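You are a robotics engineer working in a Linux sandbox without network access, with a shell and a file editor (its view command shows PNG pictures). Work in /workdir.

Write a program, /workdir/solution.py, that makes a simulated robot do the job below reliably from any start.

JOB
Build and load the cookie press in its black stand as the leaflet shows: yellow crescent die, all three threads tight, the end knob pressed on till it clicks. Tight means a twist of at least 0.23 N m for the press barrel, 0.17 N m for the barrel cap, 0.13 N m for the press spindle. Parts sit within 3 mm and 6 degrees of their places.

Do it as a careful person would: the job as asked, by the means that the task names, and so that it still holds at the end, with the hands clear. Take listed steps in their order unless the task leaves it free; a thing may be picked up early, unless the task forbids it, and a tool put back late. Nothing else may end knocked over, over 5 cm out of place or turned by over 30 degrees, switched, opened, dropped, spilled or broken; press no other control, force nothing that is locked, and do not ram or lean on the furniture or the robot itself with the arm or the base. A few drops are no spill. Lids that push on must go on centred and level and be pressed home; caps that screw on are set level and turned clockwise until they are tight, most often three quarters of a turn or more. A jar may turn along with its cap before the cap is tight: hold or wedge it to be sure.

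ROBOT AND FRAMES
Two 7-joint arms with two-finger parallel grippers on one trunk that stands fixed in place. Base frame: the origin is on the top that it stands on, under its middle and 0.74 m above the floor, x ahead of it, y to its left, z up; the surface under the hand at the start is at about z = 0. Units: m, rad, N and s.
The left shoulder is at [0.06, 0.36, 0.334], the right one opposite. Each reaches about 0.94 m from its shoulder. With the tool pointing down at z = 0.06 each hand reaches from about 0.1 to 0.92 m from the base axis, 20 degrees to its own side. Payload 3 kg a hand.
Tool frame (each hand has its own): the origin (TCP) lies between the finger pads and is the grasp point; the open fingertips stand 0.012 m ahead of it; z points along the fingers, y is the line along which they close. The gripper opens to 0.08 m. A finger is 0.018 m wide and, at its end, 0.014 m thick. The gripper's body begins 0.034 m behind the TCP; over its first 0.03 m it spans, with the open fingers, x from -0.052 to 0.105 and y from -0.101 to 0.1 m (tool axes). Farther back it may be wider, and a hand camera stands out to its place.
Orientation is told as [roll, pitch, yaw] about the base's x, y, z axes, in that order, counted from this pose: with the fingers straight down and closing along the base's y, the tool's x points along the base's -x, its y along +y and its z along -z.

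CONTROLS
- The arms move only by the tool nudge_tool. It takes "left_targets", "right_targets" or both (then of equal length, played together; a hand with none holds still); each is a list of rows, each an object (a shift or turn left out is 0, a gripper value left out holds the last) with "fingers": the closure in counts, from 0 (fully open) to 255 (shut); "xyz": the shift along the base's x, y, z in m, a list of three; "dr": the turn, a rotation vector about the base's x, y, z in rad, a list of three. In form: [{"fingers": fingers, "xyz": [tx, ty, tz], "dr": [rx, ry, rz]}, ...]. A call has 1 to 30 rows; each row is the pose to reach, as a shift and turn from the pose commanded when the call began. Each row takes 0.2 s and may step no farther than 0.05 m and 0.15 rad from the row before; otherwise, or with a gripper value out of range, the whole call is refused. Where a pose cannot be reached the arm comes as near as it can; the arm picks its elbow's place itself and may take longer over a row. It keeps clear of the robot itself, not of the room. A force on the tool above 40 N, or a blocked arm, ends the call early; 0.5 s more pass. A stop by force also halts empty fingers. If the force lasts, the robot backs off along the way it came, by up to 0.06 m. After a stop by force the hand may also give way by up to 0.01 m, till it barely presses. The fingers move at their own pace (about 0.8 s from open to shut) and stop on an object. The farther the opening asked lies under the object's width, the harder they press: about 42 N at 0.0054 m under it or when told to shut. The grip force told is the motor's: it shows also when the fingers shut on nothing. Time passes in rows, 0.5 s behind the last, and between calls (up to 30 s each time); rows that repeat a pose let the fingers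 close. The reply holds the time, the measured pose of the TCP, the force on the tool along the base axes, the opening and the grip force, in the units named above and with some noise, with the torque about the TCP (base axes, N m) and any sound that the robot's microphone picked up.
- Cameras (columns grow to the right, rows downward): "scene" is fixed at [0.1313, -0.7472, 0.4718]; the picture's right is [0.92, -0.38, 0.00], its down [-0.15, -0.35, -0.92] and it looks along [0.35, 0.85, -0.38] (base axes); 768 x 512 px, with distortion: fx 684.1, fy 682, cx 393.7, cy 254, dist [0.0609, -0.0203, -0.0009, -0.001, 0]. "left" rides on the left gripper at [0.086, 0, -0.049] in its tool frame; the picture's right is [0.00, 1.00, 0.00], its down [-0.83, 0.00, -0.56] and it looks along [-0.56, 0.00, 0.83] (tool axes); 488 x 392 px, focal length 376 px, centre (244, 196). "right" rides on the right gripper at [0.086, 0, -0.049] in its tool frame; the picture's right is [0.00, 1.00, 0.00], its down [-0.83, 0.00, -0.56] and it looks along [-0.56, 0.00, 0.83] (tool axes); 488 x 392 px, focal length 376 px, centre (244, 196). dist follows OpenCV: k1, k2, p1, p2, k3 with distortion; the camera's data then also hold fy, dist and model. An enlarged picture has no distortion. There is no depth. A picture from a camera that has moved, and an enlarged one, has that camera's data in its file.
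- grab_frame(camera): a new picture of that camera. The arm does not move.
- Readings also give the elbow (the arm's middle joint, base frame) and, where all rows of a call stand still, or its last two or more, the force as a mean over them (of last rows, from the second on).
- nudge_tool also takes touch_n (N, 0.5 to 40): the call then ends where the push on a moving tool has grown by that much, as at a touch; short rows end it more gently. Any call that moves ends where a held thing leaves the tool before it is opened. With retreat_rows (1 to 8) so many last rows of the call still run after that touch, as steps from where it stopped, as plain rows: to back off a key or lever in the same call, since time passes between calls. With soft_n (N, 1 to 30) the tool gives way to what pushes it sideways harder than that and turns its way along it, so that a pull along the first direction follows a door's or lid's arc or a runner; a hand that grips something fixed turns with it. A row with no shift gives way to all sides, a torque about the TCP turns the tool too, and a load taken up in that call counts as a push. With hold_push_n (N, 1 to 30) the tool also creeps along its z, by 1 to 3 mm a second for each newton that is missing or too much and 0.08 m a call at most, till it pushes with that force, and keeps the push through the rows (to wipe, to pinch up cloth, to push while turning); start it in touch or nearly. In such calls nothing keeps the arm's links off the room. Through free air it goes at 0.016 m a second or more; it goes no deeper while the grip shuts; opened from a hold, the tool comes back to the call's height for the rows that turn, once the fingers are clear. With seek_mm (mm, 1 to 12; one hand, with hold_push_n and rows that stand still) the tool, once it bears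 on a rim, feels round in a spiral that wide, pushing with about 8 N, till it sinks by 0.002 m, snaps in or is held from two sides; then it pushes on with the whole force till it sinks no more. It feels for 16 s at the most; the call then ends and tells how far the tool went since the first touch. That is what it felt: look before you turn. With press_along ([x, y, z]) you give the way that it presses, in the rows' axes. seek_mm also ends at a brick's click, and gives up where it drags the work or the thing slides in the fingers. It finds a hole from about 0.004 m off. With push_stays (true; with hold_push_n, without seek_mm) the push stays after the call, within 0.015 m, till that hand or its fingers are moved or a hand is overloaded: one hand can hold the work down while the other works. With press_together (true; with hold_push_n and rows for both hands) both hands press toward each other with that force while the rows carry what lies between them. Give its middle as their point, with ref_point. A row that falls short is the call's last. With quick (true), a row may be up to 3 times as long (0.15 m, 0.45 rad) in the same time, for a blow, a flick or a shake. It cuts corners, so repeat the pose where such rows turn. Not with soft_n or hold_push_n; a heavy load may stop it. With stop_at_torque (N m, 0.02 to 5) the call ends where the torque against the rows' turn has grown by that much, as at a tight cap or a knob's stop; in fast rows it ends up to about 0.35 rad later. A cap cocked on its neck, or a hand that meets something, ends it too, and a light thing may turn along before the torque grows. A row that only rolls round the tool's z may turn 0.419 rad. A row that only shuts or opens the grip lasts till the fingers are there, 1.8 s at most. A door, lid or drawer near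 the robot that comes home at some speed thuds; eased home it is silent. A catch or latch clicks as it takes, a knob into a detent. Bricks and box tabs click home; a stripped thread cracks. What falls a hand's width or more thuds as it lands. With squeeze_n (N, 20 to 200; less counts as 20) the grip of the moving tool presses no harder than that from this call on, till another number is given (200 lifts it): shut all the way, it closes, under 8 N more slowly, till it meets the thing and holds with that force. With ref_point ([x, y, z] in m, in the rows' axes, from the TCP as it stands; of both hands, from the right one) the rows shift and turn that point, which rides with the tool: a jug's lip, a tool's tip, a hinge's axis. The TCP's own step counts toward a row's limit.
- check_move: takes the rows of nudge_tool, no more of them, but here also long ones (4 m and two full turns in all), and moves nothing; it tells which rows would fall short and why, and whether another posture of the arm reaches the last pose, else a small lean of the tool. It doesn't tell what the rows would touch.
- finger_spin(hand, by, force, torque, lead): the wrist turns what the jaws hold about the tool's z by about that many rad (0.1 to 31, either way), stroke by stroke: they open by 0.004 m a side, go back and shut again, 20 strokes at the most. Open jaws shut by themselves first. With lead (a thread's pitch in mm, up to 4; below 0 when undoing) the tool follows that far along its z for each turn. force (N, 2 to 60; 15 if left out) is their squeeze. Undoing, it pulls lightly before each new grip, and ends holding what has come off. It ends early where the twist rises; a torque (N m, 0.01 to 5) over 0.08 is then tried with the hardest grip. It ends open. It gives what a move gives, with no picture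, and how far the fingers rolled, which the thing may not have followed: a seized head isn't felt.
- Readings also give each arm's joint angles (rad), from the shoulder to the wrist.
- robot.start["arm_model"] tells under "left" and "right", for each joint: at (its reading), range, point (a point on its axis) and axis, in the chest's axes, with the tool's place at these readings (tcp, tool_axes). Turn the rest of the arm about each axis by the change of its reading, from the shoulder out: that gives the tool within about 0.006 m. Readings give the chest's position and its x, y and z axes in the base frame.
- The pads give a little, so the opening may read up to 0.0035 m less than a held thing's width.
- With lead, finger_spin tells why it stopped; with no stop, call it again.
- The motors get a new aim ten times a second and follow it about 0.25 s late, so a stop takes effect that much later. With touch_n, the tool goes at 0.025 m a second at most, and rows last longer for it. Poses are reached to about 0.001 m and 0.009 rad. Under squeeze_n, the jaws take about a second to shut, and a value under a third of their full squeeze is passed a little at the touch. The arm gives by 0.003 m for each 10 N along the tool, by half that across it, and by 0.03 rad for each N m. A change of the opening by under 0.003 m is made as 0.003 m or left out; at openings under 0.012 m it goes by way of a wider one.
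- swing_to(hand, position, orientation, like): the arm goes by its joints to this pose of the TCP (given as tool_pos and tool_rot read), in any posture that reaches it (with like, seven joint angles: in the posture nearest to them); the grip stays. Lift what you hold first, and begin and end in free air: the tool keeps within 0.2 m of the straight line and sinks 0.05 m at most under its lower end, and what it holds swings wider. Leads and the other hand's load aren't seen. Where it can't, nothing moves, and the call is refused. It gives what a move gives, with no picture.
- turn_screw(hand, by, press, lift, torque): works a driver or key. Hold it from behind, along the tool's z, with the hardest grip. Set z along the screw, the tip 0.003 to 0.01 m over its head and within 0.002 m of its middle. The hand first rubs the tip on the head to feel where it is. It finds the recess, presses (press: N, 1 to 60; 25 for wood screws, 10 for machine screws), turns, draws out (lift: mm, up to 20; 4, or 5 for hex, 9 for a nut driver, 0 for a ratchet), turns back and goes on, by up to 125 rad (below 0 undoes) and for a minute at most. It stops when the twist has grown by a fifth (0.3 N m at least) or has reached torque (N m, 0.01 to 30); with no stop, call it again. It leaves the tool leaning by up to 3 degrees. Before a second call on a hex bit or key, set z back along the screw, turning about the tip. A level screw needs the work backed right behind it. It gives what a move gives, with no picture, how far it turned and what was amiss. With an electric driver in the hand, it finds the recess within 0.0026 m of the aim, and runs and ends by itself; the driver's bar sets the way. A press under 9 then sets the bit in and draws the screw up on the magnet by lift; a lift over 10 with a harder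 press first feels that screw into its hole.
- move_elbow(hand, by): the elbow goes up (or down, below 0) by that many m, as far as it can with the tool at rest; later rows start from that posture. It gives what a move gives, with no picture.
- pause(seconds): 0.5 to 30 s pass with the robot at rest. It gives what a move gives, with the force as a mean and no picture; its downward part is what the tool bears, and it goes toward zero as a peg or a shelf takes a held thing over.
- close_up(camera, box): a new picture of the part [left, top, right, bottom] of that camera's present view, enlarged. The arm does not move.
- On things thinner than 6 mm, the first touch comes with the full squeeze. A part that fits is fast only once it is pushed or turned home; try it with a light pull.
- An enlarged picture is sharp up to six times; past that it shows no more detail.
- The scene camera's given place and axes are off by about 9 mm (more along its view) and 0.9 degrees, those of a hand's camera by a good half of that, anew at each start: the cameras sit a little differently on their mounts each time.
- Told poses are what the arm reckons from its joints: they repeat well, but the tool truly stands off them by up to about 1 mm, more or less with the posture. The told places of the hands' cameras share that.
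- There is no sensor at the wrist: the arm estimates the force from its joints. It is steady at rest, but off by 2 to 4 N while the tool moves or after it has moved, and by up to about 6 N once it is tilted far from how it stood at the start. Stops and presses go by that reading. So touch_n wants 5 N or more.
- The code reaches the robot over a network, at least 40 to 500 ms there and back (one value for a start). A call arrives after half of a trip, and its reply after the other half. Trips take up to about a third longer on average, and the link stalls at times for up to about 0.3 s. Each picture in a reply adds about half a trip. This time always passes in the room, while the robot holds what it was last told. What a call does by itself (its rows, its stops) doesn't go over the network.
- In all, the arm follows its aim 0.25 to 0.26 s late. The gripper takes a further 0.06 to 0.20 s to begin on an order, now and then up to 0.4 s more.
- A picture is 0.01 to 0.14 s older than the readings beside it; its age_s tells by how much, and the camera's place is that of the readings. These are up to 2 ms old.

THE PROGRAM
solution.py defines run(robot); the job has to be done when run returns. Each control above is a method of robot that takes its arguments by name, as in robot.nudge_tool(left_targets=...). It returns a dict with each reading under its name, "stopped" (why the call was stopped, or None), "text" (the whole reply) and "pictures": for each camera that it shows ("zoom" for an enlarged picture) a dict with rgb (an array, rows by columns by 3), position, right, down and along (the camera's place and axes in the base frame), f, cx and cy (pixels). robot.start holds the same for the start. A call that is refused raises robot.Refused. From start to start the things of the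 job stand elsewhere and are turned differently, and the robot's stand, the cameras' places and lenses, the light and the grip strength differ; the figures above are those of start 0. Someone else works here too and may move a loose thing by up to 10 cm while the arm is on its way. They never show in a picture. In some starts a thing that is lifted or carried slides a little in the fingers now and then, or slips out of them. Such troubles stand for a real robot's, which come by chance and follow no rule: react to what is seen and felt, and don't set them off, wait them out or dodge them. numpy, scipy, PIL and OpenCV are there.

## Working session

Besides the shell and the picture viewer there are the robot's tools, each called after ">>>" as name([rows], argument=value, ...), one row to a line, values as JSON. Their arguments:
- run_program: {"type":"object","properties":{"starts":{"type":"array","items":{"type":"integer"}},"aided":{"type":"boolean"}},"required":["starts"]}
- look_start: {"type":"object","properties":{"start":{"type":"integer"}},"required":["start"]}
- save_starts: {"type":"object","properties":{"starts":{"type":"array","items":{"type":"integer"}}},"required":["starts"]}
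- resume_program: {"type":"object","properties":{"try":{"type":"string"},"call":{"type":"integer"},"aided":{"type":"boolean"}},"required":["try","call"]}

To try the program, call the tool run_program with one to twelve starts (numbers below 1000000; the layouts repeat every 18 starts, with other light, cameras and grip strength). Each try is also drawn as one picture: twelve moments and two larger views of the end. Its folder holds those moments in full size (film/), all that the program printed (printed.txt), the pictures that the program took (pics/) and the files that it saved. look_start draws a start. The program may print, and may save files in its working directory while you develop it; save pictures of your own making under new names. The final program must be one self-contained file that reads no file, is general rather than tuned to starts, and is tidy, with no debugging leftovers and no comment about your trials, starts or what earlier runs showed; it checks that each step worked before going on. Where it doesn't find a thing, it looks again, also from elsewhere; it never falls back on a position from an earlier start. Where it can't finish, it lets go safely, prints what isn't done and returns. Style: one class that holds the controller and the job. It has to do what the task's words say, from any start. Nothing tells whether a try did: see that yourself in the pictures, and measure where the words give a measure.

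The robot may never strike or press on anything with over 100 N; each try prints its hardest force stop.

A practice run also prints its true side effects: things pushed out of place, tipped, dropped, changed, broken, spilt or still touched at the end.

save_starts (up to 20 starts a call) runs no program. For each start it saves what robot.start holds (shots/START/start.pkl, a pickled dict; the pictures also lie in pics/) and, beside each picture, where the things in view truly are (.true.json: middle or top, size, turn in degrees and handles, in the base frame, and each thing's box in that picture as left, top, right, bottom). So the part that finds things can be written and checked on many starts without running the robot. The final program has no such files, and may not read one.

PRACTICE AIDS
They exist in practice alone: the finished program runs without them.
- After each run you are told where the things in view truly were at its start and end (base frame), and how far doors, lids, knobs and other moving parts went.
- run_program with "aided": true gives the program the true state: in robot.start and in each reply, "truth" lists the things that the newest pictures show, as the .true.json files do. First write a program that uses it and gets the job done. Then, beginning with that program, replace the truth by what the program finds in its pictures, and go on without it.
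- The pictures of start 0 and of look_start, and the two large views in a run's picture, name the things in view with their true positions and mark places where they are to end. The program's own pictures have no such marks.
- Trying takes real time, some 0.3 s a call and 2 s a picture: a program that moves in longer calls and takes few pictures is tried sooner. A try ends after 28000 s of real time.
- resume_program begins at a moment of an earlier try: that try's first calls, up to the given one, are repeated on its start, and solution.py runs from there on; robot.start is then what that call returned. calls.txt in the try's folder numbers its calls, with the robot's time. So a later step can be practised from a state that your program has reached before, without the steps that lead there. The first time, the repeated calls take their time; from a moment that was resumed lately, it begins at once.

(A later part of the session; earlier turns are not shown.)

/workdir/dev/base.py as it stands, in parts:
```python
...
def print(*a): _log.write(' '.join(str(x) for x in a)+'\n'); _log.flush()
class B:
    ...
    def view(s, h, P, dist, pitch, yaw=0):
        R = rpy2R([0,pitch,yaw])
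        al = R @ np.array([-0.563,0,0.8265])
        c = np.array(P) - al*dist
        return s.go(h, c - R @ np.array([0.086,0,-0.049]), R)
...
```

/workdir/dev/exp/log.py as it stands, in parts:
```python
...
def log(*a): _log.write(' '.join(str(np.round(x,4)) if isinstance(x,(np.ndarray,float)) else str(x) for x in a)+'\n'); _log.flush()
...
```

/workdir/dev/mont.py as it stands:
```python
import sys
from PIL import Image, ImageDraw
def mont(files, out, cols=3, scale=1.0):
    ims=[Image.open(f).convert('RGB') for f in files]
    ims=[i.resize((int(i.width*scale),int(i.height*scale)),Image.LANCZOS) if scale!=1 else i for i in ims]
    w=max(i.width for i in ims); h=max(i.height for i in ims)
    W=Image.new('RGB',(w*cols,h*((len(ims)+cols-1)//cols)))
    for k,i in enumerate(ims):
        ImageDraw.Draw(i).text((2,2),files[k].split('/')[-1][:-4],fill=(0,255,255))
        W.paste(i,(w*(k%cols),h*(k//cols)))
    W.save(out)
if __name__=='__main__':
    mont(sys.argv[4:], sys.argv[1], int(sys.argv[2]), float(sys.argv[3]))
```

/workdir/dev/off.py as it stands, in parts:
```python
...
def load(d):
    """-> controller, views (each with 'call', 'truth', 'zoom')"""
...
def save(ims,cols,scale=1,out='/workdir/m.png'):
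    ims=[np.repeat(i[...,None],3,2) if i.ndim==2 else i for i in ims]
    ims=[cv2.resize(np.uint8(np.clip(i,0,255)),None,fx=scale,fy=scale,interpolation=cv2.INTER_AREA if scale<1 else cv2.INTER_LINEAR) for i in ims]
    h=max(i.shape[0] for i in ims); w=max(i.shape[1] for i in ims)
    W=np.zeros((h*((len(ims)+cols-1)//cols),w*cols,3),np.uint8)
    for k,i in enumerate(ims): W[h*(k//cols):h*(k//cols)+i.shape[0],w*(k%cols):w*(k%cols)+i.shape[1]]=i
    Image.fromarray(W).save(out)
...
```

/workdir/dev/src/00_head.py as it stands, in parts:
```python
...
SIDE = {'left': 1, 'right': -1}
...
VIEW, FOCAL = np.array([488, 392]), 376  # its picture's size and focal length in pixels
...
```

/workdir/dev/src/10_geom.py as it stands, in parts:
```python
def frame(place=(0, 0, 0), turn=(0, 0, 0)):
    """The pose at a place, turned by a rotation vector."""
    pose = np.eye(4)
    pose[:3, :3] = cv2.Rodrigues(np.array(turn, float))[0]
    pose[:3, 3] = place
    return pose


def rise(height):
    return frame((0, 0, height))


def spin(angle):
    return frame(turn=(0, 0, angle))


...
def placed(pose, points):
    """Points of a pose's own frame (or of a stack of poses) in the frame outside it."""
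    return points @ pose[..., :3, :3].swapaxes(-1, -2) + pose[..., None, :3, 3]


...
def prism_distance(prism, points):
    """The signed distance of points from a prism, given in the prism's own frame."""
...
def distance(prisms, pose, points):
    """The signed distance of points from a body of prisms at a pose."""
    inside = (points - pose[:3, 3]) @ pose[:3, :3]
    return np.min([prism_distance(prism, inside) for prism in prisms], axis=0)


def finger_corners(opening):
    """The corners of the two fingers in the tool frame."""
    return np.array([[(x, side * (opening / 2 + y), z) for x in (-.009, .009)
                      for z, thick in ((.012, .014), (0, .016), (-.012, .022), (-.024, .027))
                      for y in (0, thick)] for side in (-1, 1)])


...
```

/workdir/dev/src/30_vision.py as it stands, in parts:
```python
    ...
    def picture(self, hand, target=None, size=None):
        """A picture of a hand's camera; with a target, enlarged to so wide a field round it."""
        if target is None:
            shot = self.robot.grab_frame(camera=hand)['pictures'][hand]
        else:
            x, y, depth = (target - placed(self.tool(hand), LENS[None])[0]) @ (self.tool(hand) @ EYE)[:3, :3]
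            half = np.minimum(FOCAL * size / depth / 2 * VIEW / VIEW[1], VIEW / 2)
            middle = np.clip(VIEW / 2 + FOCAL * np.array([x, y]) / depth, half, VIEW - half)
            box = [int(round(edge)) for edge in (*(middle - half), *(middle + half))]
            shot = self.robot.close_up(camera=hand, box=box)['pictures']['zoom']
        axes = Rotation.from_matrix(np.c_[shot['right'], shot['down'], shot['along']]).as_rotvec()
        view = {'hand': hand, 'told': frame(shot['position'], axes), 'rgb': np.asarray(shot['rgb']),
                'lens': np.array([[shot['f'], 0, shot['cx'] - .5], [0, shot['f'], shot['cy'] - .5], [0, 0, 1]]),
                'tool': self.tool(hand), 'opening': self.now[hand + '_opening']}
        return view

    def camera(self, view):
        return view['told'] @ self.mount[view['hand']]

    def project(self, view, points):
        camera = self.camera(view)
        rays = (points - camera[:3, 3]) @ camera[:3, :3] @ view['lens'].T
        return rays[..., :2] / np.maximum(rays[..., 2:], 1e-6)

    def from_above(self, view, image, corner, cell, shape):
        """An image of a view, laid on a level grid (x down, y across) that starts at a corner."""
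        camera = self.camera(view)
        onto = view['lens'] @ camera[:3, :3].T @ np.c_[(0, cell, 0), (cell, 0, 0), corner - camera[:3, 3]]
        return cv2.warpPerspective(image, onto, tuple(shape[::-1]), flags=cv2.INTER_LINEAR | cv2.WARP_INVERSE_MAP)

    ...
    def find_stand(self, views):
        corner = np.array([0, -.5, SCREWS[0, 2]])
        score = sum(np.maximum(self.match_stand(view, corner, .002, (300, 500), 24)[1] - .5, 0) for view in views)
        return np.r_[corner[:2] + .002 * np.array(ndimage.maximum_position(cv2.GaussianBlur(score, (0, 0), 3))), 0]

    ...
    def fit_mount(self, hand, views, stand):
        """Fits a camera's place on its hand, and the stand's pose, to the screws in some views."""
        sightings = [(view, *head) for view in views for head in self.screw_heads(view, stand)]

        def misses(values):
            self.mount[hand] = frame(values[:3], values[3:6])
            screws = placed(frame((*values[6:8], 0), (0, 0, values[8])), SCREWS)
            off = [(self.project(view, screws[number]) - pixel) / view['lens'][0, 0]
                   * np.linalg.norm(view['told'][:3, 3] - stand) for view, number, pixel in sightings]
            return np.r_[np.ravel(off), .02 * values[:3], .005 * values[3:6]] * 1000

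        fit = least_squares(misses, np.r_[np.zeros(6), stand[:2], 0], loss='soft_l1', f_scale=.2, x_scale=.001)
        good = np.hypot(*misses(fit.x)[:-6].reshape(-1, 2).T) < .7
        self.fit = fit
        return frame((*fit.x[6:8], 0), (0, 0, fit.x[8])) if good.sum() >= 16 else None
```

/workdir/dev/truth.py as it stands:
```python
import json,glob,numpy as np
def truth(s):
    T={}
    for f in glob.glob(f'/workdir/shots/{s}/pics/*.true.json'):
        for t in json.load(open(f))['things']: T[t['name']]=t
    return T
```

View /workdir/m.png

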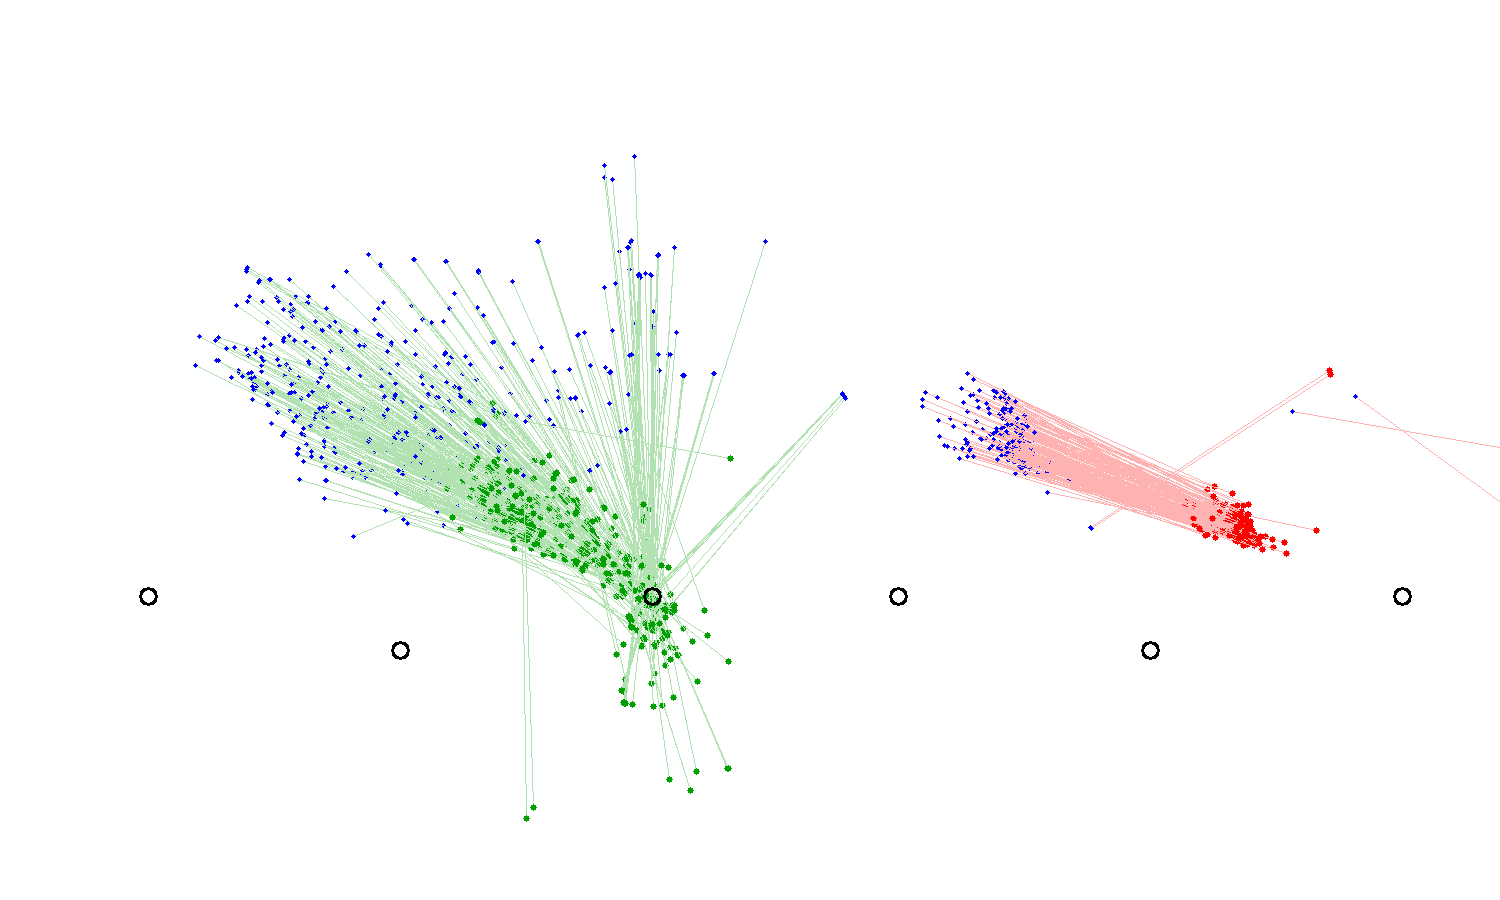

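```bash
cd /workdir; cat > /tmp/t.py <<'E'
import pickle,numpy as np
rows=pickle.load(open('/tmp/sw.pkl','rb')); S={'left':1,'right':-1}
ok=np.array([r['ok'] for r in rows]); m=np.array([[1,-S[r['h']],1] for r in rows])
P=np.array([r['P'] for r in rows])*m[:,None,None]; T=np.array([r['T'] for r in rows])
bodies={}
for t in (.5,): bodies['upper%.1f'%t]=P[:,:,1]*(1-t)+P[:,:,3]*t
for t in np.linspace(0,1,6): bodies['fore%.1f'%t]=P[:,:,3]*(1-t)+P[:,:,4]*t
for n,p in dict(tcp=(0,0,0),l7=(0,0,-.2),fl=(0,0,-.1),cam=(.085,0,-.067)).items(): bodies[n]=(T[...,:3,:3]@np.array(p)+T[...,:3,3])*m[:,None]
res=[]
def score(d):
    i=np.argsort(d); e=np.cumsum(ok[i])+((~ok).sum()-np.cumsum(~ok[i])); k=e.argmin(); return e[k],d[i][k]
for n,B in bodies.items():
    best=[]
    for x in np.arange(-.2,.21,.04):
        for y in np.arange(-.4,.6,.04):
            best.append((*score(np.hypot(B[...,0]-x,B[...,1]-y).min(1)),x,y,-1))
            for z in np.arange(0,.9,.1): best.append((*score(np.linalg.norm(B-[x,y,z],axis=-1).min(1)),x,y,z))
    print(n,np.round(min(best),3))
print(np.round([r['q'][-1] for r in rows if not r['ok']][::12],2))
E
python3 /tmp/t.py
```

```text
upper0.5 [37.    0.08  0.04 -0.2  -1.  ]
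fore0.0 [36.     0.143  0.04  -0.04  -1.   ]
fore0.2 [30.    0.26 -0.04  0.08 -1.  ]
fore0.4 [23.     0.256  0.     0.16  -1.   ]
fore0.6 [21.     0.227  0.04   0.2   -1.   ]
fore0.8 [20.     0.118  0.16   0.2   -1.   ]
fore1.0 [19.     0.143  0.16   0.28  -1.   ]
tcp [52.     0.164  0.2    0.4   -1.   ]
l7 [30.     0.132  0.2    0.36  -1.   ]
fl [30.     0.132  0.2    0.36  -1.   ]
cam [84.     0.251  0.2    0.28   0.   ]
[[ 1.98 -0.81 -1.37  2.9  -1.24  1.02 -3.57]
 [ 1.25  0.69  0.04  1.54 -0.19  0.81  0.91]
 [ 1.21  0.6   0.03  1.72  0.1   0.94  0.67]
 [ 1.24  0.63 -0.01  1.7   0.    0.81  0.74]
 [ 1.11  0.87  0.14  1.3   0.01  0.87 -0.81]
 [ 1.2   0.38  0.11  1.91 -0.74  0.78 -1.46]
 [ 1.22  0.64  0.08  1.64 -0.06  0.86 -0.67]
 [ 1.27  0.55  0.05  1.81 -0.22  0.85 -1.03]
 [ 1.17  0.81  0.08  1.34 -0.02  0.84 -0.27]
 [ 1.32  0.62 -0.1   1.67  0.07  0.86  1.2 ]
 [ 1.23  0.56  0.08  1.72  0.08  0.96  0.75]
 [ 1.22  0.55  0.06  1.73 -0.72  0.77 -1.51]
 [ 1.23  0.68  0.06  1.58 -0.22  0.94 -1.1 ]
 [ 1.25  0.59  0.03  1.73  0.11  0.93  0.7 ]]
```

```bash
cd /workdir; ls runs/017_start0/film | tr '\n' ' '; f=($(ls runs/017_start0/film/*.png)); python3 dev/mont.py m.png 2 0.9 ${f[8]} ${f[9]} ${f[10]} ${f[13]}; python3 - <<'E'
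import pickle,numpy as np
rows=pickle.load(open('/tmp/sw.pkl','rb'))
for h in ('left','right'):
    r=[r for r in rows if r['h']==h and r['q'][-1][0]>.95]
    for lo in (.95,1.05,1.15,1.25,1.35):
        s=[x for x in r if lo<x['q'][-1][0]<=lo+.1]; print(h,lo,len(s),sum(not x['ok'] for x in s))
print([ (r['qo'].round(2),r['Po'][3].round(2)) for r in rows if not r['ok']][::80])
E
```

```text
00_0s.png 01_14s.png 02_26s.png 03_37s.png 04_54s.png 05_67s.png 06_85s.png 07_97s.png 08_113s.png 09_129s.png 10_144s.png 11_163s.png left 0.95 40 0
left 1.05 36 4
left 1.15 73 35
left 1.25 34 30
left 1.35 1 0
right 0.95 43 0
right 1.05 43 4
right 1.15 58 39
right 1.25 51 45
right 1.35 4 1
[(array([-0.88, -0.38,  0.  ,  2.14,  0.  ,  1.38,  0.92]), array([ 0.03, -0.33,  0.66])), (array([-0.88, -0.38, -0.  ,  2.14, -0.  ,  1.38,  0.92]), array([ 0.03, -0.33,  0.66])), (array([-0.88, -0.38,  0.  ,  2.14,  0.  ,  1.38,  0.92]), array([ 0.03, -0.33,  0.66]))]
```

View /workdir/m.png

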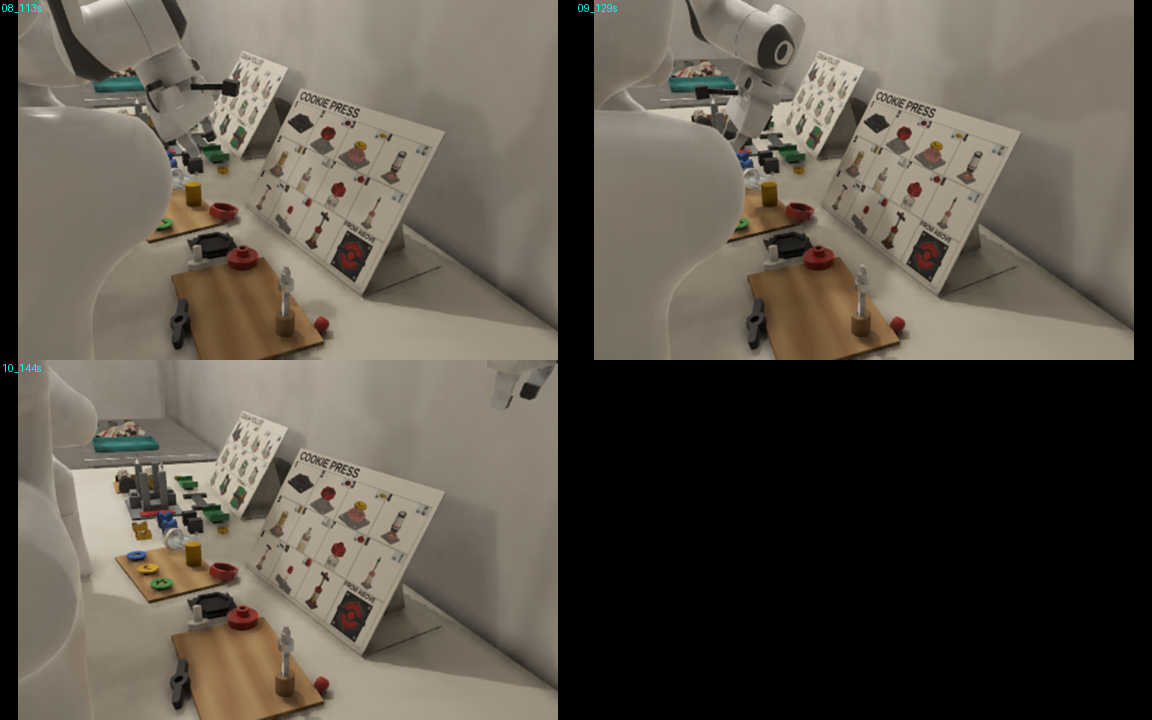

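```bash
cd /workdir
cat >> dev/off.py <<'E'
def calibrated(d):
    s,V=load(d); S=V[:12]; st=s.find_stand(S); named={int(l.split('VIEW ')[1].split(' (')[0].split()[-1])-1:' '.join(l.split('VIEW ')[1].split(' (')[0].split()[:-1]) for l in open(d+'/log.txt') if l.startswith('VIEW')}
    for v in V: v['name']=named.get(v['call'])
    for h in SIDE:
        s.stand=s.fit_mount(h,[v for v in V if v['hand']==h and not v['name']],st)
    s.S=S; s.V=V; s.truth=truth(int(d.split('start')[1])%18)
    for v in V:
        for n,t in v['truth'].items(): s.truth.setdefault(n,t)
    return s
E
cat > /tmp/t.py <<'E'
import sys; sys.path.insert(0,'/workdir/dev')
from off import *
for d in sorted(glob.glob('runs/017*')):
    s=calibrated(d); st=s.find_stand(s.S)
    for h in SIDE:
        s.fit_mount(h,[v for v in s.V if v['hand']==h and not v['name']],st); print(d[-7:],h[0],(s.fit.x*1e3).round(1),s.fit.fun.std().round(2),len(s.fit.fun))
E
python3 /tmp/t.py
```

```text
_start0 l [  2.7   2.7   7.1  -2.3  -1.5  -6.9 330.4  80.4  -1.3] 0.19 80
_start0 r [ -1.6  -2.6  13.7   8.6   7.1  -6.7 329.7  80.5  -0.2] 0.15 80
_start1 l [  2.2  -1.3   3.1 -12.8   1.2   2.7 330.6 -20.1  -0.7] 0.2 62
_start1 r [  4.6  -4.7  10.2  11.1   2.6   2.5 329.8 -20.2  -1.3] 0.28 98
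start10 l [  4.    2.9   3.9  -0.8  -3.1  -9.8 229.7  30.3   2.1] 0.13 60
start10 r [  6.3  -3.3   7.5   1.1  -5.9   7.  229.9  30.2   0.9] 0.17 76
start11 l [ -1.8  -3.1   3.5  -5.    3.8  10.5 279.9  30.    1.8] 0.12 68
start11 r [ -6.4  -2.1   0.2   5.9   0.1   0.6 280.   29.8  -0.8] 0.2 66
start15 l [ -2.4   1.9  -4.2  -3.2   0.9   7.9 279.8  80.3   2.5] 0.13 72
start15 r [  2.7   4.3  -1.5   3.3   5.7  -2.4 280.1  79.9  -3.4] 0.14 68
start16 l [  0.9  -0.9   8.   -3.8   3.3  -1.8 329.5  79.9  -1.4] 0.17 70
start16 r [ -9.6   5.3  -8.6  -9.5   4.   -4.7 329.6  80.9   3.8] 0.29 82
_start5 l [  0.2   4.    2.3   0.4  -0.3   6.2 330.   80.4  -1.8] 0.17 62
_start5 r [  4.2   1.4  -3.6   2.9  -2.8   6.9 330.1  80.8  -1.7] 0.1 70
_start7 l [ -0.8  -4.1  -7.   -9.4   0.2   2.  329.7 -20.    0.6] 0.16 74
_start7 r [  1.4  -4.9  -4.3   5.6   3.7  -3.6 329.9 -20.1  -1. ] 0.22 98
```

```bash
cd /workdir; cat > dev/sweep.py <<'E'
import sys,time; sys.path.insert(0,'/workdir/dev')
from off import *
def unmasked(s,v):
    m=np.ones(v['rgb'].shape[:2],np.uint8)
    for f in placed(v['tool'],finger_corners(v['opening'])):
        cv2.fillConvexPoly(m,cv2.convexHull(np.int32(s.project(v,f))),0)
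    return cv2.erode(m,np.ones((15,15)),borderValue=0)
C0=np.array([0,-.62,0]); SH=(360,710); c=.002
def sweep(s,levels):
    ims=[]
    for v in s.S:
        g=np.log(cv2.GaussianBlur(np.float32(v['rgb']),(0,0),1.)+25)
        ims.append(np.dstack([g,np.float32(unmasked(s,v))]))
    out=[];mag=[];N=[]
    for z in levels:
        tot=0;sq=0;n=0
        for v,im in zip(s.S,ims):
            w=s.from_above(v,im,C0+(0,0,z),c,SH)
            ok=cv2.erode(np.uint8(w[...,3]>.99),np.ones((3,3)))
            g=np.dstack([cv2.Sobel(w,-1,1,0)[...,:3],cv2.Sobel(w,-1,0,1)[...,:3]])*(ok[...,None]/np.float32(8))
            m=np.einsum('ijk,ijk->ij',g,g)
            g/=np.sqrt(m+.035**2)[...,None]
            tot=tot+g; n=n+ok; sq=sq+m/(m+.035**2)
        t=np.einsum('ijk,ijk->ij',tot,tot); n=np.float32(n)
        out.append((t-sq)/np.maximum(n*(n-1),1)); N.append(n)
    return np.array(out),np.array(N,np.uint8)
if __name__=='__main__':
    s=calibrated(sys.argv[1]); L=np.r_[np.arange(-.004,.06,.004),np.arange(.06,.28,.005)]
    t=time.time(); A,N=sweep(s,L); print(time.time()-t)
    pickle.dump((L,A,N),open('/tmp/sw_%s.pkl'%sys.argv[1].split('start')[1],'wb'))
    B=np.array([cv2.blur(a,(3,3)) for a in A])*(N>=3)
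    col=lambda z,m: cv2.applyColorMap(np.uint8(255*np.sqrt(np.clip(z,0,.27)/.27)),cv2.COLORMAP_TURBO)[...,::-1]*m[...,None]
    save([B.max(0)*255,col(L[B.argmax(0)],B.max(0)>.3),N[1]*25,col(L[B.argmax(0)],B.max(0)>.5)],2,1.1)
E
python3 dev/sweep.py runs/017_start10
```

```text
8.94989538192749
```

View /workdir/m.png

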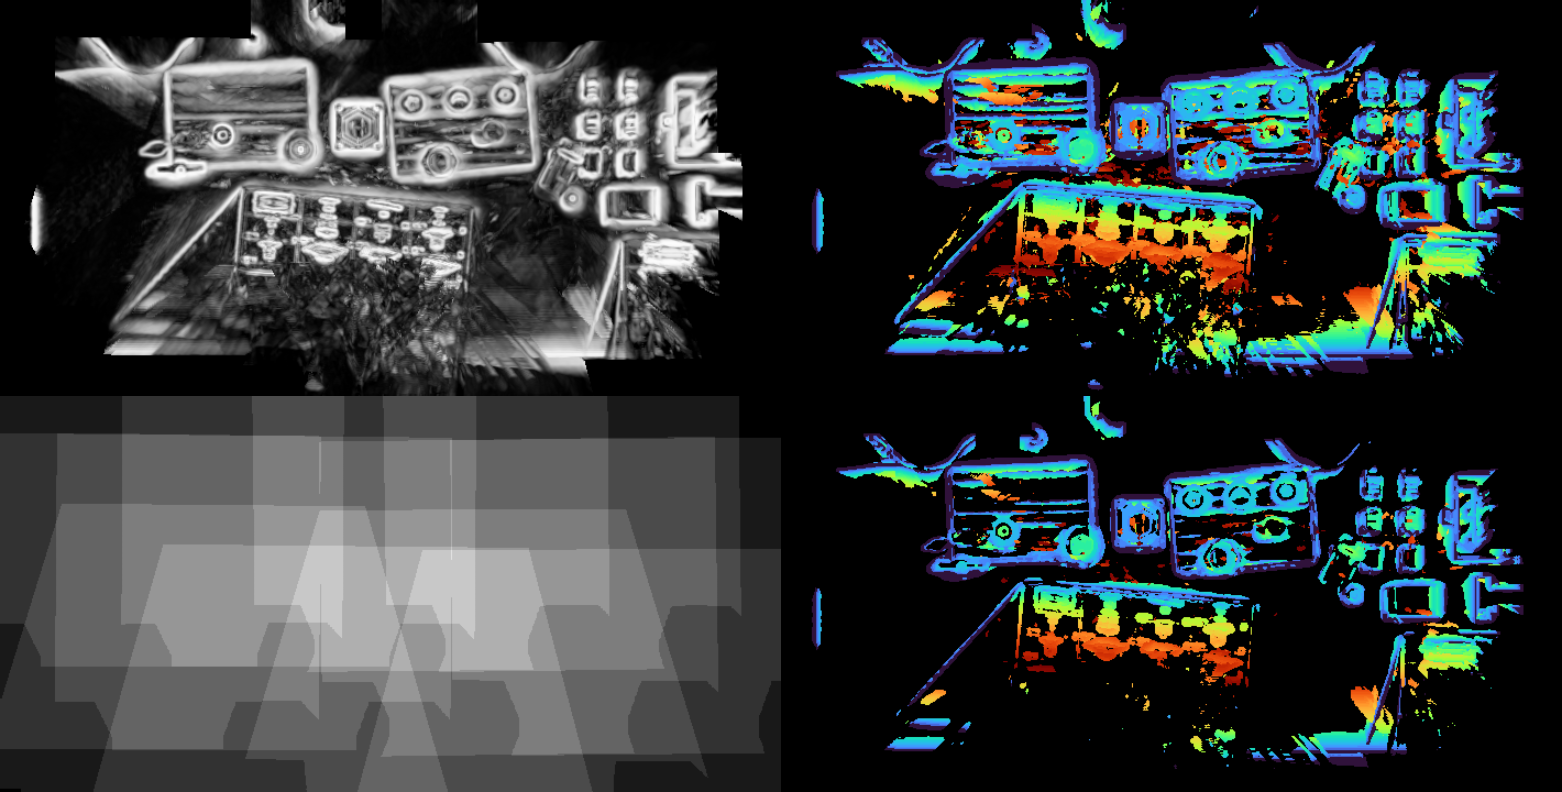

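```bash
cd /workdir; cat > dev/leaf.py <<'E'
import sys,time; sys.path.insert(0,'/workdir/dev')
from off import *
from sweep import unmasked
C0=np.array([0,-.7,0]); SH=(400,800); c=.002
def shifted(im,d): return cv2.warpAffine(im,np.float32([[1,0,d[1]/c],[0,1,d[0]/c]]),SH[::-1],flags=cv2.INTER_LINEAR|cv2.WARP_INVERSE_MAP)
def leaflets(s):
    ims=[]
    for v in s.S:
        g=np.log(np.float32(v['rgb']).mean(2)+25); g=cv2.GaussianBlur(g,(0,0),.7)
        r=cv2.morphologyEx(g,cv2.MORPH_BLACKHAT,np.ones((1,7)))
        m=np.float32(unmasked(s,v)); ims.append(np.dstack([(np.minimum(r,.08)/.08-.25)*m,m]))
    Z=np.arange(.015,.235,.012); R=[]
    for z in Z:
        t=sum(s.from_above(v,im,C0+(0,0,z),c,SH) for v,im in zip(s.S,ims)); R.append(t[...,0]/(t[...,1]+1))
    yaws=np.radians(np.arange(-20,20.1,1)); S=[]
    for a in yaws:
        f,l=np.array([np.cos(a),np.sin(a)]),np.array([-np.sin(a),np.cos(a)])
        M=sum(shifted(r,f*z*.577) for r,z in zip(R,Z))/len(Z)
        S.append(sum(shifted(M,l*k*.101) for k in range(-2,3))/5)
    S=np.array(S); out=[]
    for k in range(3):
        a,i,j=np.unravel_index(S.argmax(),S.shape); out.append((C0[0]+i*c,C0[1]+j*c,np.degrees(yaws[a]),S.max())); S[:,:,max(j-200,0):j+200]=-1
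    return np.array(out)
for d in sorted(glob.glob('runs/017*')):
    s=calibrated(d); t=time.time(); o=leaflets(s); L=s.truth['cookie press leaflet']; a=np.radians(L['yaw']+90)
    print(d[-7:],*o.round(3),'true',(np.array(L['centre'][:2])-.093*np.array([np.cos(a),np.sin(a)])).round(3),L['yaw']+90,'2nd',(s.stand[:2,3]+[.304-.093,.69]).round(3),round(time.time()-t,1))
E
python3 dev/leaf.py
```

```text
_start0 [0.474 0.034 9.    0.271] [0.542 0.772 0.    0.121] [ 0.798 -0.414  8.     0.002] true [0.482 0.035] 9.0 2nd [0.541 0.77 ] 1.4
_start1 [ 0.484 -0.02  -7.     0.258] [0.538 0.67  0.    0.173] [ 0.792 -0.432  3.     0.006] true [ 0.49  -0.021] -6.0 2nd [0.541 0.67 ] 1.4
start10 [ 0.356  0.03  -5.     0.241] [0.434 0.72  0.    0.14 ] [  0.724  -0.7   -20.      0.   ] true [0.361 0.028] -5.0 2nd [0.441 0.72 ] 1.4
start11 [ 0.46   0.032 -5.     0.228] [0.486 0.72  0.    0.162] [  0.618  -0.648 -18.      0.001] true [0.467 0.031] -5.0 2nd [0.491 0.72 ] 1.4
start15 [0.422 0.184 0.    0.292] [0.488 0.772 0.    0.124] [ 0.688 -0.7   16.     0.005] true [0.425 0.182] 1.0 2nd [0.491 0.77 ] 1.3
start16 [ 0.504  0.134 -7.     0.223] [0.536 0.77  0.    0.12 ] [ 0.016 -0.45  20.     0.007] true [0.514 0.133] -7.0 2nd [0.541 0.771] 1.4
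_start5 [0.502 0.058 8.    0.235] [0.542 0.772 0.    0.064] [  0.646  -0.696 -14.      0.004] true [0.509 0.059] 8.0 2nd [0.541 0.771] 1.4
_start7 [0.498 0.054 6.    0.256] [0.536 0.67  0.    0.179] [  0.652  -0.696 -16.      0.004] true [0.506 0.055] 6.0 2nd [0.541 0.67 ] 1.4
```

```bash
cd /workdir
cat > /tmp/t.py <<'E'
import sys,time; sys.path.insert(0,'/workdir/dev')
from off import *
def tones(rgb):
    g=np.log(cv2.GaussianBlur(np.float32(rgb),(0,0),.8)+8)
    return np.dstack([g[...,1],g[...,0]-g[...,1],g[...,1]-g[...,2]])
im=np.full((900,1500,3),255,np.uint8); D={}
cols={'table':(128,128,128),'wood':(160,100,30),'red':(255,0,0),'die':(255,200,0),'dough':(180,200,0),'handle':(0,0,0),'barrel':(0,160,255),'piston':(255,0,255),'frame':(0,0,200),'green':(0,180,0),'spindle':(0,200,200)}
for d in sorted(glob.glob('runs/017*')):
    s=calibrated(d); T=s.truth; st=s.stand[:3,3]; W={}
    for h in SIDE:
        t=np.concatenate([tones(v['rgb'])[:300:4,::4].reshape(-1,3) for v in s.S if v['hand']==h]); W[h]=np.median(t[np.abs(t[:,1:]-np.median(t[:,1:],0)).max(1)<.15],0)
    print(d[-7:],*[w.round(2) for w in W.values()])
    for v in s.S:
        t=tones(v['rgb']); w=W[v['hand']].copy(); m=np.abs(t[...,1:]-w[1:]).max(2)<.12; w[0]=np.percentile(t[...,0][m],75); t-=w
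        rng=np.random.default_rng(0); C=lambda n:np.array(T[n]['centre'])
        P={'table':st+rng.uniform((-.2,-.55,0),(.07,-.4,0),(12,3)),'wood':st+rng.uniform((-.02,-.27,.008),(0,-.12,.008),(6,3)),'red':[C('barrel cap')+(.02,0,0),C('end knob')],'die':[C('crescent die')+(0,.018,0)],'dough':[C('dough log')],'handle':[C('cross handle')+(0,0,0)],
           'barrel':[C('press barrel')],'piston':[C('press piston')],'frame':st+rng.uniform((-.04,.66,.01),(.04,.7,.01),(4,3)),'green':[st+(.14,.5,.02)],'spindle':[C('press spindle')+(0,0,.025)]}
        for n,p in P.items():
            for u in s.project(v,np.array(p)):
                if 0<u[0]<487 and 0<u[1]<300:
                    a=t[int(u[1]+.5),int(u[0]+.5)]; D.setdefault(n,[]).append(a)
                    cv2.circle(im,(int(250+a[1]*330),int(700-a[2]*330)),2,cols[n],-1); cv2.circle(im,(int(1350+a[0]*250),int(700-a[2]*330)),2,cols[n],-1)
for n,a in D.items(): print(n,np.percentile(a,[3,50,97],axis=0).T.round(2).tolist())
save([im],1,.8)
E
python3 /tmp/t.py
```

```text
_start0 [5.21 0.02 0.08] [4.92 0.08 0.12]
_start1 [5.16 0.06 0.08] [5.14 0.04 0.07]
start10 [ 5.14 -0.    0.05] [4.92 0.03 0.07]
start11 [5.05 0.08 0.11] [4.95 0.05 0.13]
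start15 [ 5.24 -0.05 -0.  ] [5.07 0.01 0.04]
start16 [ 5.05 -0.    0.05] [4.96 0.02 0.09]
_start5 [5.26 0.   0.05] [5.05 0.07 0.12]
_start7 [ 5.19 -0.02  0.07] [5.1  0.02 0.08]
table [[-0.29, -0.01, 0.05], [-0.01, -0.0, 0.01], [-0.02, -0.0, 0.01]]
wood [[-0.67, -0.31, -0.14], [0.14, 0.18, 0.25], [0.24, 0.29, 0.36]]
red [[-2.76, -1.17, -0.61], [0.51, 0.9, 1.52], [-0.04, 0.02, 0.08]]
handle [[-2.63, -2.17, -1.53], [-0.04, 0.12, 0.27], [-0.07, 0.06, 0.27]]
spindle [[-0.64, -0.45, 0.01], [-0.02, -0.0, 0.03], [-0.05, -0.02, 0.01]]
piston [[-0.55, -0.16, 0.17], [-0.02, 0.01, 0.04], [-0.04, 0.01, 0.05]]
dough [[-0.53, -0.28, -0.17], [0.17, 0.19, 0.22], [0.88, 0.97, 1.05]]
die [[-0.23, -0.1, 0.12], [0.08, 0.15, 0.18], [0.33, 0.84, 1.31]]
barrel [[-0.51, -0.11, 0.08], [-0.05, -0.04, 0.15], [-0.05, -0.04, 0.25]]
frame [[-0.91, -0.32, -0.2], [-0.06, -0.04, 0.02], [-0.06, -0.05, -0.01]]
green [[-0.32, -0.21, -0.14], [-0.61, -0.54, -0.41], [0.24, 0.32, 0.35]]
```

View /workdir/m.png

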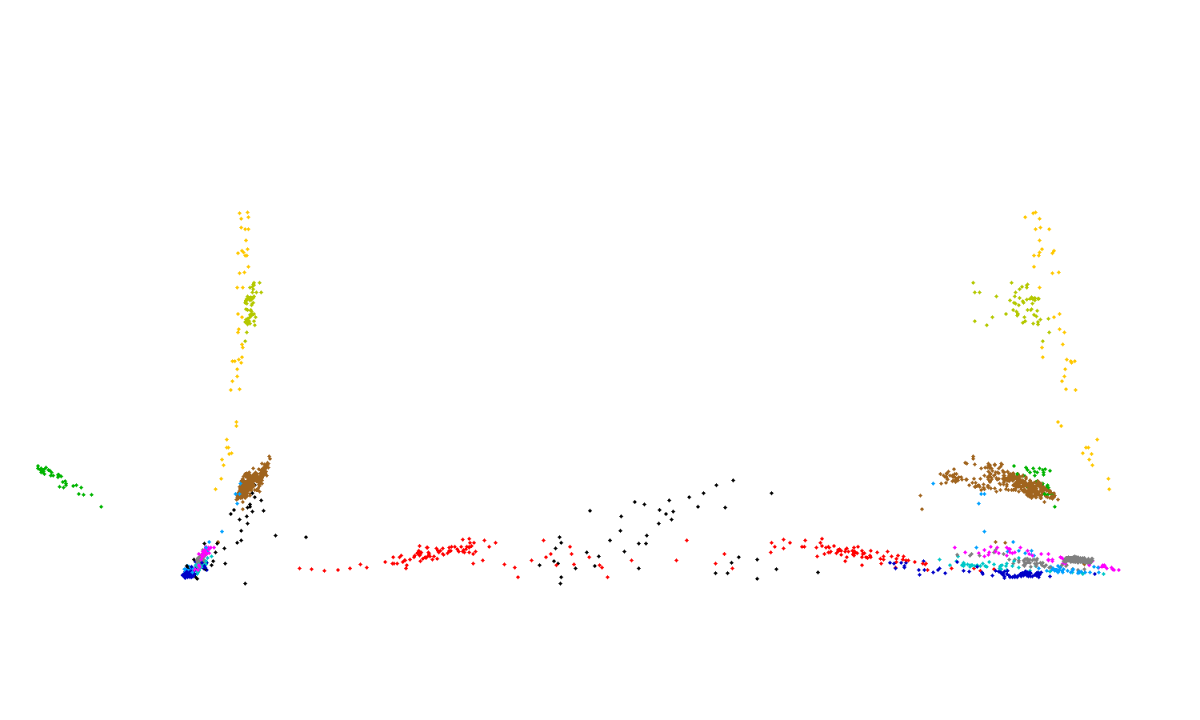

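```bash
cd /workdir; cat > dev/src/05_const.py <<'E'

# A prism is (bottom, top, half width, sides): 0 sides mean round, and a box has two half widths.
# A part's frame lies in the middle of its underside, with z up as it sits in the press.
PARTS = {
    'ring': dict(solid=[(0, .02, .028, 6)], holes=[(0, .003, .017, 0), (.003, .02, .0235, 0)], colour='red'),
    'die': dict(solid=[(0, .004, .022, 0)], holes=[], colour='yellow'),
    'barrel': dict(solid=[(0, .095, .023, 0), (.0155, .024, .0265, 0)], holes=[(0, .095, .02, 0)], colour='plain'),
    'dough': dict(solid=[(0, .052, .0175, 0)], holes=[], colour='yellow'),
    'piston': dict(solid=[(0, .01, .019, 0), (.01, .04, .007, 0)], holes=[], colour='plain'),
    'cap': dict(solid=[(0, .018, .028, 0), (.018, .03, .01, 0)], holes=[(0, .012, .0235, 0), (.012, .03, .0055, 0)],
                colour='red'),
    'spindle': dict(solid=[(0, .075, .005, 0), (.075, .086, .0113, 0), (.086, .1, .006, 6), (.1, .11, .004, 0)],
                    holes=[], colour='plain'),
    'handle': dict(solid=[(0, .014, (.045, .007), 4), (0, .014, .0135, 0)], holes=[(0, .014, .0063, 6)], colour='black'),
    'knob': dict(solid=[(0, .012, .01, 0), (.012, .017, .007, 0)], holes=[(0, .01, .004, 0)], colour='red'),
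}
FIXTURES = [([(-1, 0, (2, 2), 4),  # the table
              (0, 1.2, .05, 0), (0, .1, (.07, .09), 4)], np.eye(4)),  # the robot's pole and its foot
            ]
CELL = .002
GRID_CORNER, GRID = np.array([0, -.7, 0]), (380, 760)
E
cat >> dev/src/10_geom.py <<'E'


def prism_edges(prism, eye, spacing):
    """Points along the edges of a prism, and their directions. A round one has its outline from an eye."""
    bottom, top, across, sides = prism
    if sides == 4:
        corners = np.array([(1, 1), (-1, 1), (-1, -1), (1, -1)]) * across
    else:
        count = sides or int(2 * np.pi * across / spacing) + 4
        angles = (np.arange(count) + .5) * 2 * np.pi / count
        corners = np.c_[np.cos(angles), np.sin(angles)] * across / np.cos(np.pi / count)
    uprights = corners
    if not sides:
        angles = np.arctan2(eye[1], eye[0]) + np.arccos(across / max(np.hypot(*eye[:2]), across)) * np.array([-1, 1])
        uprights = np.c_[np.cos(angles), np.sin(angles)] * across
    starts = np.concatenate([np.c_[corners, np.full(len(corners), z)] for z in (bottom, top)]
                            + [np.c_[uprights, np.full(len(uprights), bottom)]])
    rim = np.c_[np.roll(corners, -1, 0) - corners, np.zeros(len(corners))]
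    runs = np.concatenate([rim, rim, np.tile([0, 0, top - bottom], (len(uprights), 1))])
    lengths = np.linalg.norm(runs, axis=1)
    counts = np.maximum(np.int32(lengths / spacing), 1)
    edge = np.repeat(np.arange(len(runs)), counts)
    along = (np.arange(len(edge)) - (np.cumsum(counts) - counts)[edge] + .5) / counts[edge]
    return starts[edge] + runs[edge] * along[:, None], (runs / lengths[:, None])[edge]


def visible_edges(shape, eye, spacing):
    """The points and directions of a shape's edges that an eye sees, all in the shape's frame."""
    edges = [prism_edges(prism, eye, spacing) for prism in shape['solid'] + shape['holes']]
    points, directions = (np.concatenate(column) for column in zip(*edges))
    sight = (eye - points) / np.linalg.norm(eye - points, axis=1, keepdims=True)
    rays = points + sight * (.0004 * np.arange(14) ** 2)[:, None, None]
    depth = np.max([distance(shape['solid'], np.eye(4), rays)]
                   + [-prism_distance(hole, rays) for hole in shape['holes']], axis=0)
    seen = (depth.min(0) > -.0001) & (depth[0] < .0001)
    return points[seen], directions[seen]
E
cat > dev/src/35_fit.py <<'E'

    # Fitting shapes to pictures

    def edge_matches(self, view, shape, pose, reach):
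        """Looks across each visible edge of a shape, as far as reach, for an edge in a picture.

        Returns the edges' points, the normals of the planes of sight on which they should lie,
        how far they are off these planes, and how distinct the edges found are.
        """
        eye = self.camera(view)[:3, 3]
        points, directions = visible_edges(shape, (eye - pose[:3, 3]) @ pose[:3, :3], .002)
        points, directions = placed(pose, points), directions @ pose[:3, :3].T
        normals = np.cross(directions, points - eye)
        normals /= np.linalg.norm(normals, axis=1, keepdims=True)
        pixel = np.linalg.norm(pose[:3, 3] - eye) / view['lens'][0, 0]
        step = max(pixel / 2, reach / 14)
        offsets = np.arange(-int(reach / step) - 5, int(reach / step) + 6) * step
        lines = points[:, None] + normals[:, None] * offsets[:, None]
        pixels = np.float32([self.project(view, lines + directions[:, None] * side) for side in (-.0005, .0005)])
        profiles = sum(cv2.remap(view['contrast'], row, None, cv2.INTER_LINEAR, borderValue=[np.nan] * 4)
                       for row in pixels) / 2
        slopes = ndimage.gaussian_filter1d(profiles, max(.8 * pixel / step, .7), axis=1, order=1)
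        shown = np.isfinite(slopes).all((1, 2))
        slopes = np.linalg.norm(slopes, axis=2) / (profiles[..., 0].mean(1, keepdims=True) + 40)
        slopes = np.nan_to_num(slopes) * max(2.5 * pixel / step, 2)
        middle = slopes[:, 1:-1]
        peaks = (middle >= slopes[:, :-2]) & (middle > slopes[:, 2:])
        worth = peaks * middle / (middle + .1) * np.exp(-(offsets[1:-1] / reach) ** 2)
        best = worth.argmax(1)
        before, peak, after = (slopes[np.arange(len(best)), best + shift] for shift in range(3))
        off = offsets[best + 1] + step * np.clip((after - before) / (4 * peak - 2 * before - 2 * after + 1e-9), -.5, .5)
        distinct = (worth.max(1) > 0) * peak ** 2 / (peak ** 2 + .04 ** 2)
        return points[shown], normals[shown], off[shown], distinct[shown]

    def fit(self, shape, pose, views, reaches, slack=(.01,) * 3 + (.3,) * 3, about=None):
        """Moves a shape from a pose until its edges lie on those of some views.

        The slack tells how far the pose may be off along and about the axes of the frame given,
        else those of the shape's middle. Returns the pose and the share of its edges that were found.
        """
        about = pose @ rise(height_of(shape) / 2) if about is None else about
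        start, moved, share = pose, np.zeros(6), 0
        for reach in reaches:
            points, normals, off, distinct = (np.concatenate(column) for column in
                                              zip(*(self.edge_matches(view, shape, pose, reach) for view in views)))
            if len(points) < 12:
                return pose, 0
            rates = np.c_[normals @ about[:3, :3], np.cross(points - about[:3, 3], normals) @ about[:3, :3]]
            wanted, left = off + rates @ moved, off
            for spread in reach * np.array([1, .6, .4, .3]):
                weights = distinct / (1 + (left / spread) ** 2) ** 2 / (3 * spread) ** 2
                moved = np.linalg.solve(rates.T * weights @ rates + np.diag(np.array(slack) ** -2.),
                                        rates.T * weights @ wanted)
                left = wanted - rates @ moved
            pose = about @ frame(moved[:3], moved[3:]) @ np.linalg.inv(about) @ start
            share = np.mean(distinct * np.exp(-(left / reach * 2) ** 2))
        return pose, share
E
cat >> dev/src/10_geom.py <<'E'


def height_of(shape):
    return max(prism[1] for prism in shape['solid'])
E
python3 - <<'E'
p='/workdir/dev/src/30_vision.py'
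s=open(p).read()
s=s.replace("""        return view

""","""        clear = np.ones(view['rgb'].shape[:2], np.uint8)
        for finger in placed(view['tool'], finger_corners(view['opening'])):
            cv2.fillConvexPoly(clear, cv2.convexHull(np.int32(self.project(view, finger))), 0)
        view['clear'] = cv2.erode(clear, np.ones((9, 9))) > 0
        view['contrast'] = np.float32(view['rgb'] @ np.array([[.33, .33, .33], [1, -1, 0], [0, 1, -1]]).T)
        view['contrast'][~view['clear']] = np.nan
        return view

""",1)
open(p,'w').write(s)
E
cat >> dev/off.py <<'E'
NAMES={'nose ring':'ring','crescent die':'die','press barrel':'barrel','dough log':'dough','press piston':'piston','barrel cap':'cap','press spindle':'spindle','cross handle':'handle','end knob':'knob'}
FULL={v:k for k,v in NAMES.items()}
def overlay(s,v,shape,pose,crop=None,col=(0,255,255),size=380):
    p,_=visible_edges(shape,(s.camera(v)[:3,3]-pose[:3,3])@pose[:3,:3],.002); uv=s.project(v,placed(pose,p))
    c=(uv.min(0)+uv.max(0))/2; w=max((uv.max(0)-uv.min(0)).max()*1.25,20); k=size/w
    M=np.float32([[k,0,size/2-k*c[0]],[0,k,size/2-k*c[1]]]); im=cv2.warpAffine(v['rgb'],M,(size,size),flags=cv2.INTER_CUBIC)
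    im=np.uint8(255*(im/255)**.75)
    for u in uv@M[:,:2].T+M[:,2]: cv2.circle(im,(int(u[0]*8),int(u[1]*8)),9,col,-1,cv2.LINE_AA,3)
    return im
def brute(s,n,V,t):
    """pose from truth centre/tilt by trying azimuths"""
    sh=PARTS[n]; best=[]
    for az in (np.arange(0,6.28,.4) if 2<t['tilt']<178 else [0]):
        for y in ([np.radians(t['yaw'])]):
            T=frame(t['centre'],np.radians(t['tilt'])*np.array([np.cos(az),np.sin(az),0]))@spin(y)@rise(-height_of(sh)/2)
            best.append(s.fit(sh,T,V,(.004,.003,.002,.0012,.0008,.0006)))
    return max(best,key=lambda b:b[1])
def tilt(T): return np.degrees(np.arccos(np.clip(T[2,2],-1,1)))
def mid(n,T): return (T@rise(height_of(PARTS[n])/2))[:3,3]
E
cat > /tmp/t.py <<'E'
import sys,time; sys.path.insert(0,'/workdir/dev')
from off import *
G={}
for d in sorted(glob.glob('runs/017*')):
    s=calibrated(d); o=''
    for N,n in NAMES.items():
        V=[v for v in s.V if v['name']==N]; t=s.truth[N]
        if not V: o+=' '*20+'|'; continue
        T,q=brute(s,n,V,t); G[d,n]=T; e=(mid(n,T)-t['centre'])*1e3
        o+='%d %.2f %4.1f %4.1f %3.0f|'%(len(V),q,np.hypot(*e[:2]),e[2],tilt(T)-t['tilt'])
    print(d[-2:],o)
pickle.dump(G,open('/tmp/G.pkl','wb'))
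E
time python3 /tmp/t.py
```

```text
Traceback (most recent call last):
  File "/tmp/t.py", line 9, in <module>
    T,q=brute(s,n,V,t); G[d,n]=T; e=(mid(n,T)-t['centre'])*1e3
        ~~~~~^^^^^^^^^
  File "/workdir/dev/off.py", line 85, in brute
    best.append(s.fit(sh,T,V,(.004,.003,.002,.0012,.0008,.0006)))
                ~~~~~^^^^^^^^^^^^^^^^^^^^^^^^^^^^^^^^^^^^^^^^^^^
TypeError: 'OptimizeResult' object is not callable

real	0m1.300s
user	0m1.251s
sys	0m0.166s
```

```bash
cd /workdir; sed -i 's/self.fit = fit/self.dbg = fit/' dev/src/30_vision.py; time python3 /tmp/t.py
```

```text
t0 3 0.55  0.9 -0.5  -0|2 0.62  0.7  1.0   0|3 0.30  0.6 -1.0   2|3 0.59  0.7 -2.5   1|3 0.61  0.8  0.6  -1|3 0.53  0.8 -3.0   1|3 0.48  1.0 -1.3   0|3 0.32  1.3 -1.2  -7|3 0.54  1.4  0.2  -1|
t1 3 0.49  0.5  0.7   1|3 0.80  0.3  0.4   2|3 0.22  1.1 -0.3   0|3 0.44  0.4 -2.0   1|3 0.59  0.4  0.2  -0|3 0.44  0.7 -2.2   1|3 0.52  0.4 -1.5   0|3 0.29  0.4  0.2   3|3 0.72  1.1 -0.8  -0|
10 3 0.55  0.5 -0.6   1|3 0.78  0.1 -0.6   1|3 0.20  0.6 -1.6   3|2 0.55  1.9 -8.3   4|3 0.65  0.5  1.4   1|3 0.49  0.5 -2.4   1|2 0.53  0.8 -1.6   1|2 0.32  0.4  0.9   0|2 0.63  2.4 -5.0  -1|
11 3 0.47  0.4  0.2  -1|2 0.88  0.2  0.5   2|3 0.24  0.7 -1.4   2|3 0.34  0.6  0.3  -2|3 0.59  0.2  1.1   1|3 0.49  0.4 -3.0   1|3 0.45  0.3 -1.5   0|3 0.29  0.3  0.2   0|3 0.51  1.0 -3.4  -5|
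15 3 0.45  0.4 -0.3  -0|2 0.88  0.2  0.3   1|2 0.33  0.9 -0.9   1|3 0.42  0.1 -1.4   2|3 0.55  0.1  2.2  -0|3 0.49  1.2 -2.0   1|3 0.51  0.1 -1.2   0|2 0.35  0.7  0.0   1|3 0.56  0.2  0.4   1|
16 3 0.49  0.9 -0.9  -1|2 0.80  1.1  1.0   2|2 0.31  1.1 -0.0   2|3 0.46  1.6 -1.5   1|3 0.61  0.3  1.3  -0|3 0.54  0.8 -2.3   0|3 0.52  0.5 -1.8   0|3 0.35  0.4 -0.7   1|2 0.68  1.1 -0.6  -2|
t5 3 0.52  0.7 -0.4  -0|3 0.76  0.9 -0.2   0|2 0.26  0.4 -1.5   0|3 0.46  0.4 -1.9   1|3 0.57  0.5  1.3   1|3 0.46  0.4 -2.4   0|3 0.48  0.2 -1.5   0|3 0.29  0.3  0.0   0|3 0.50  0.2 -0.4   3|
t7 3 0.60  0.5 -0.6   1|3 0.82  0.4  0.0   1|3 0.45  0.5  1.8   0|3 0.47  0.7 -2.2  -0|3 0.65  0.2  1.3   0|3 0.58  0.3 -2.8   0|3 0.53  0.4 -1.0   0|3 0.29  0.2 -0.1   0|3 0.57  0.8 -0.2   1|
real	0m21.160s
user	0m21.136s
sys	0m0.348s
```

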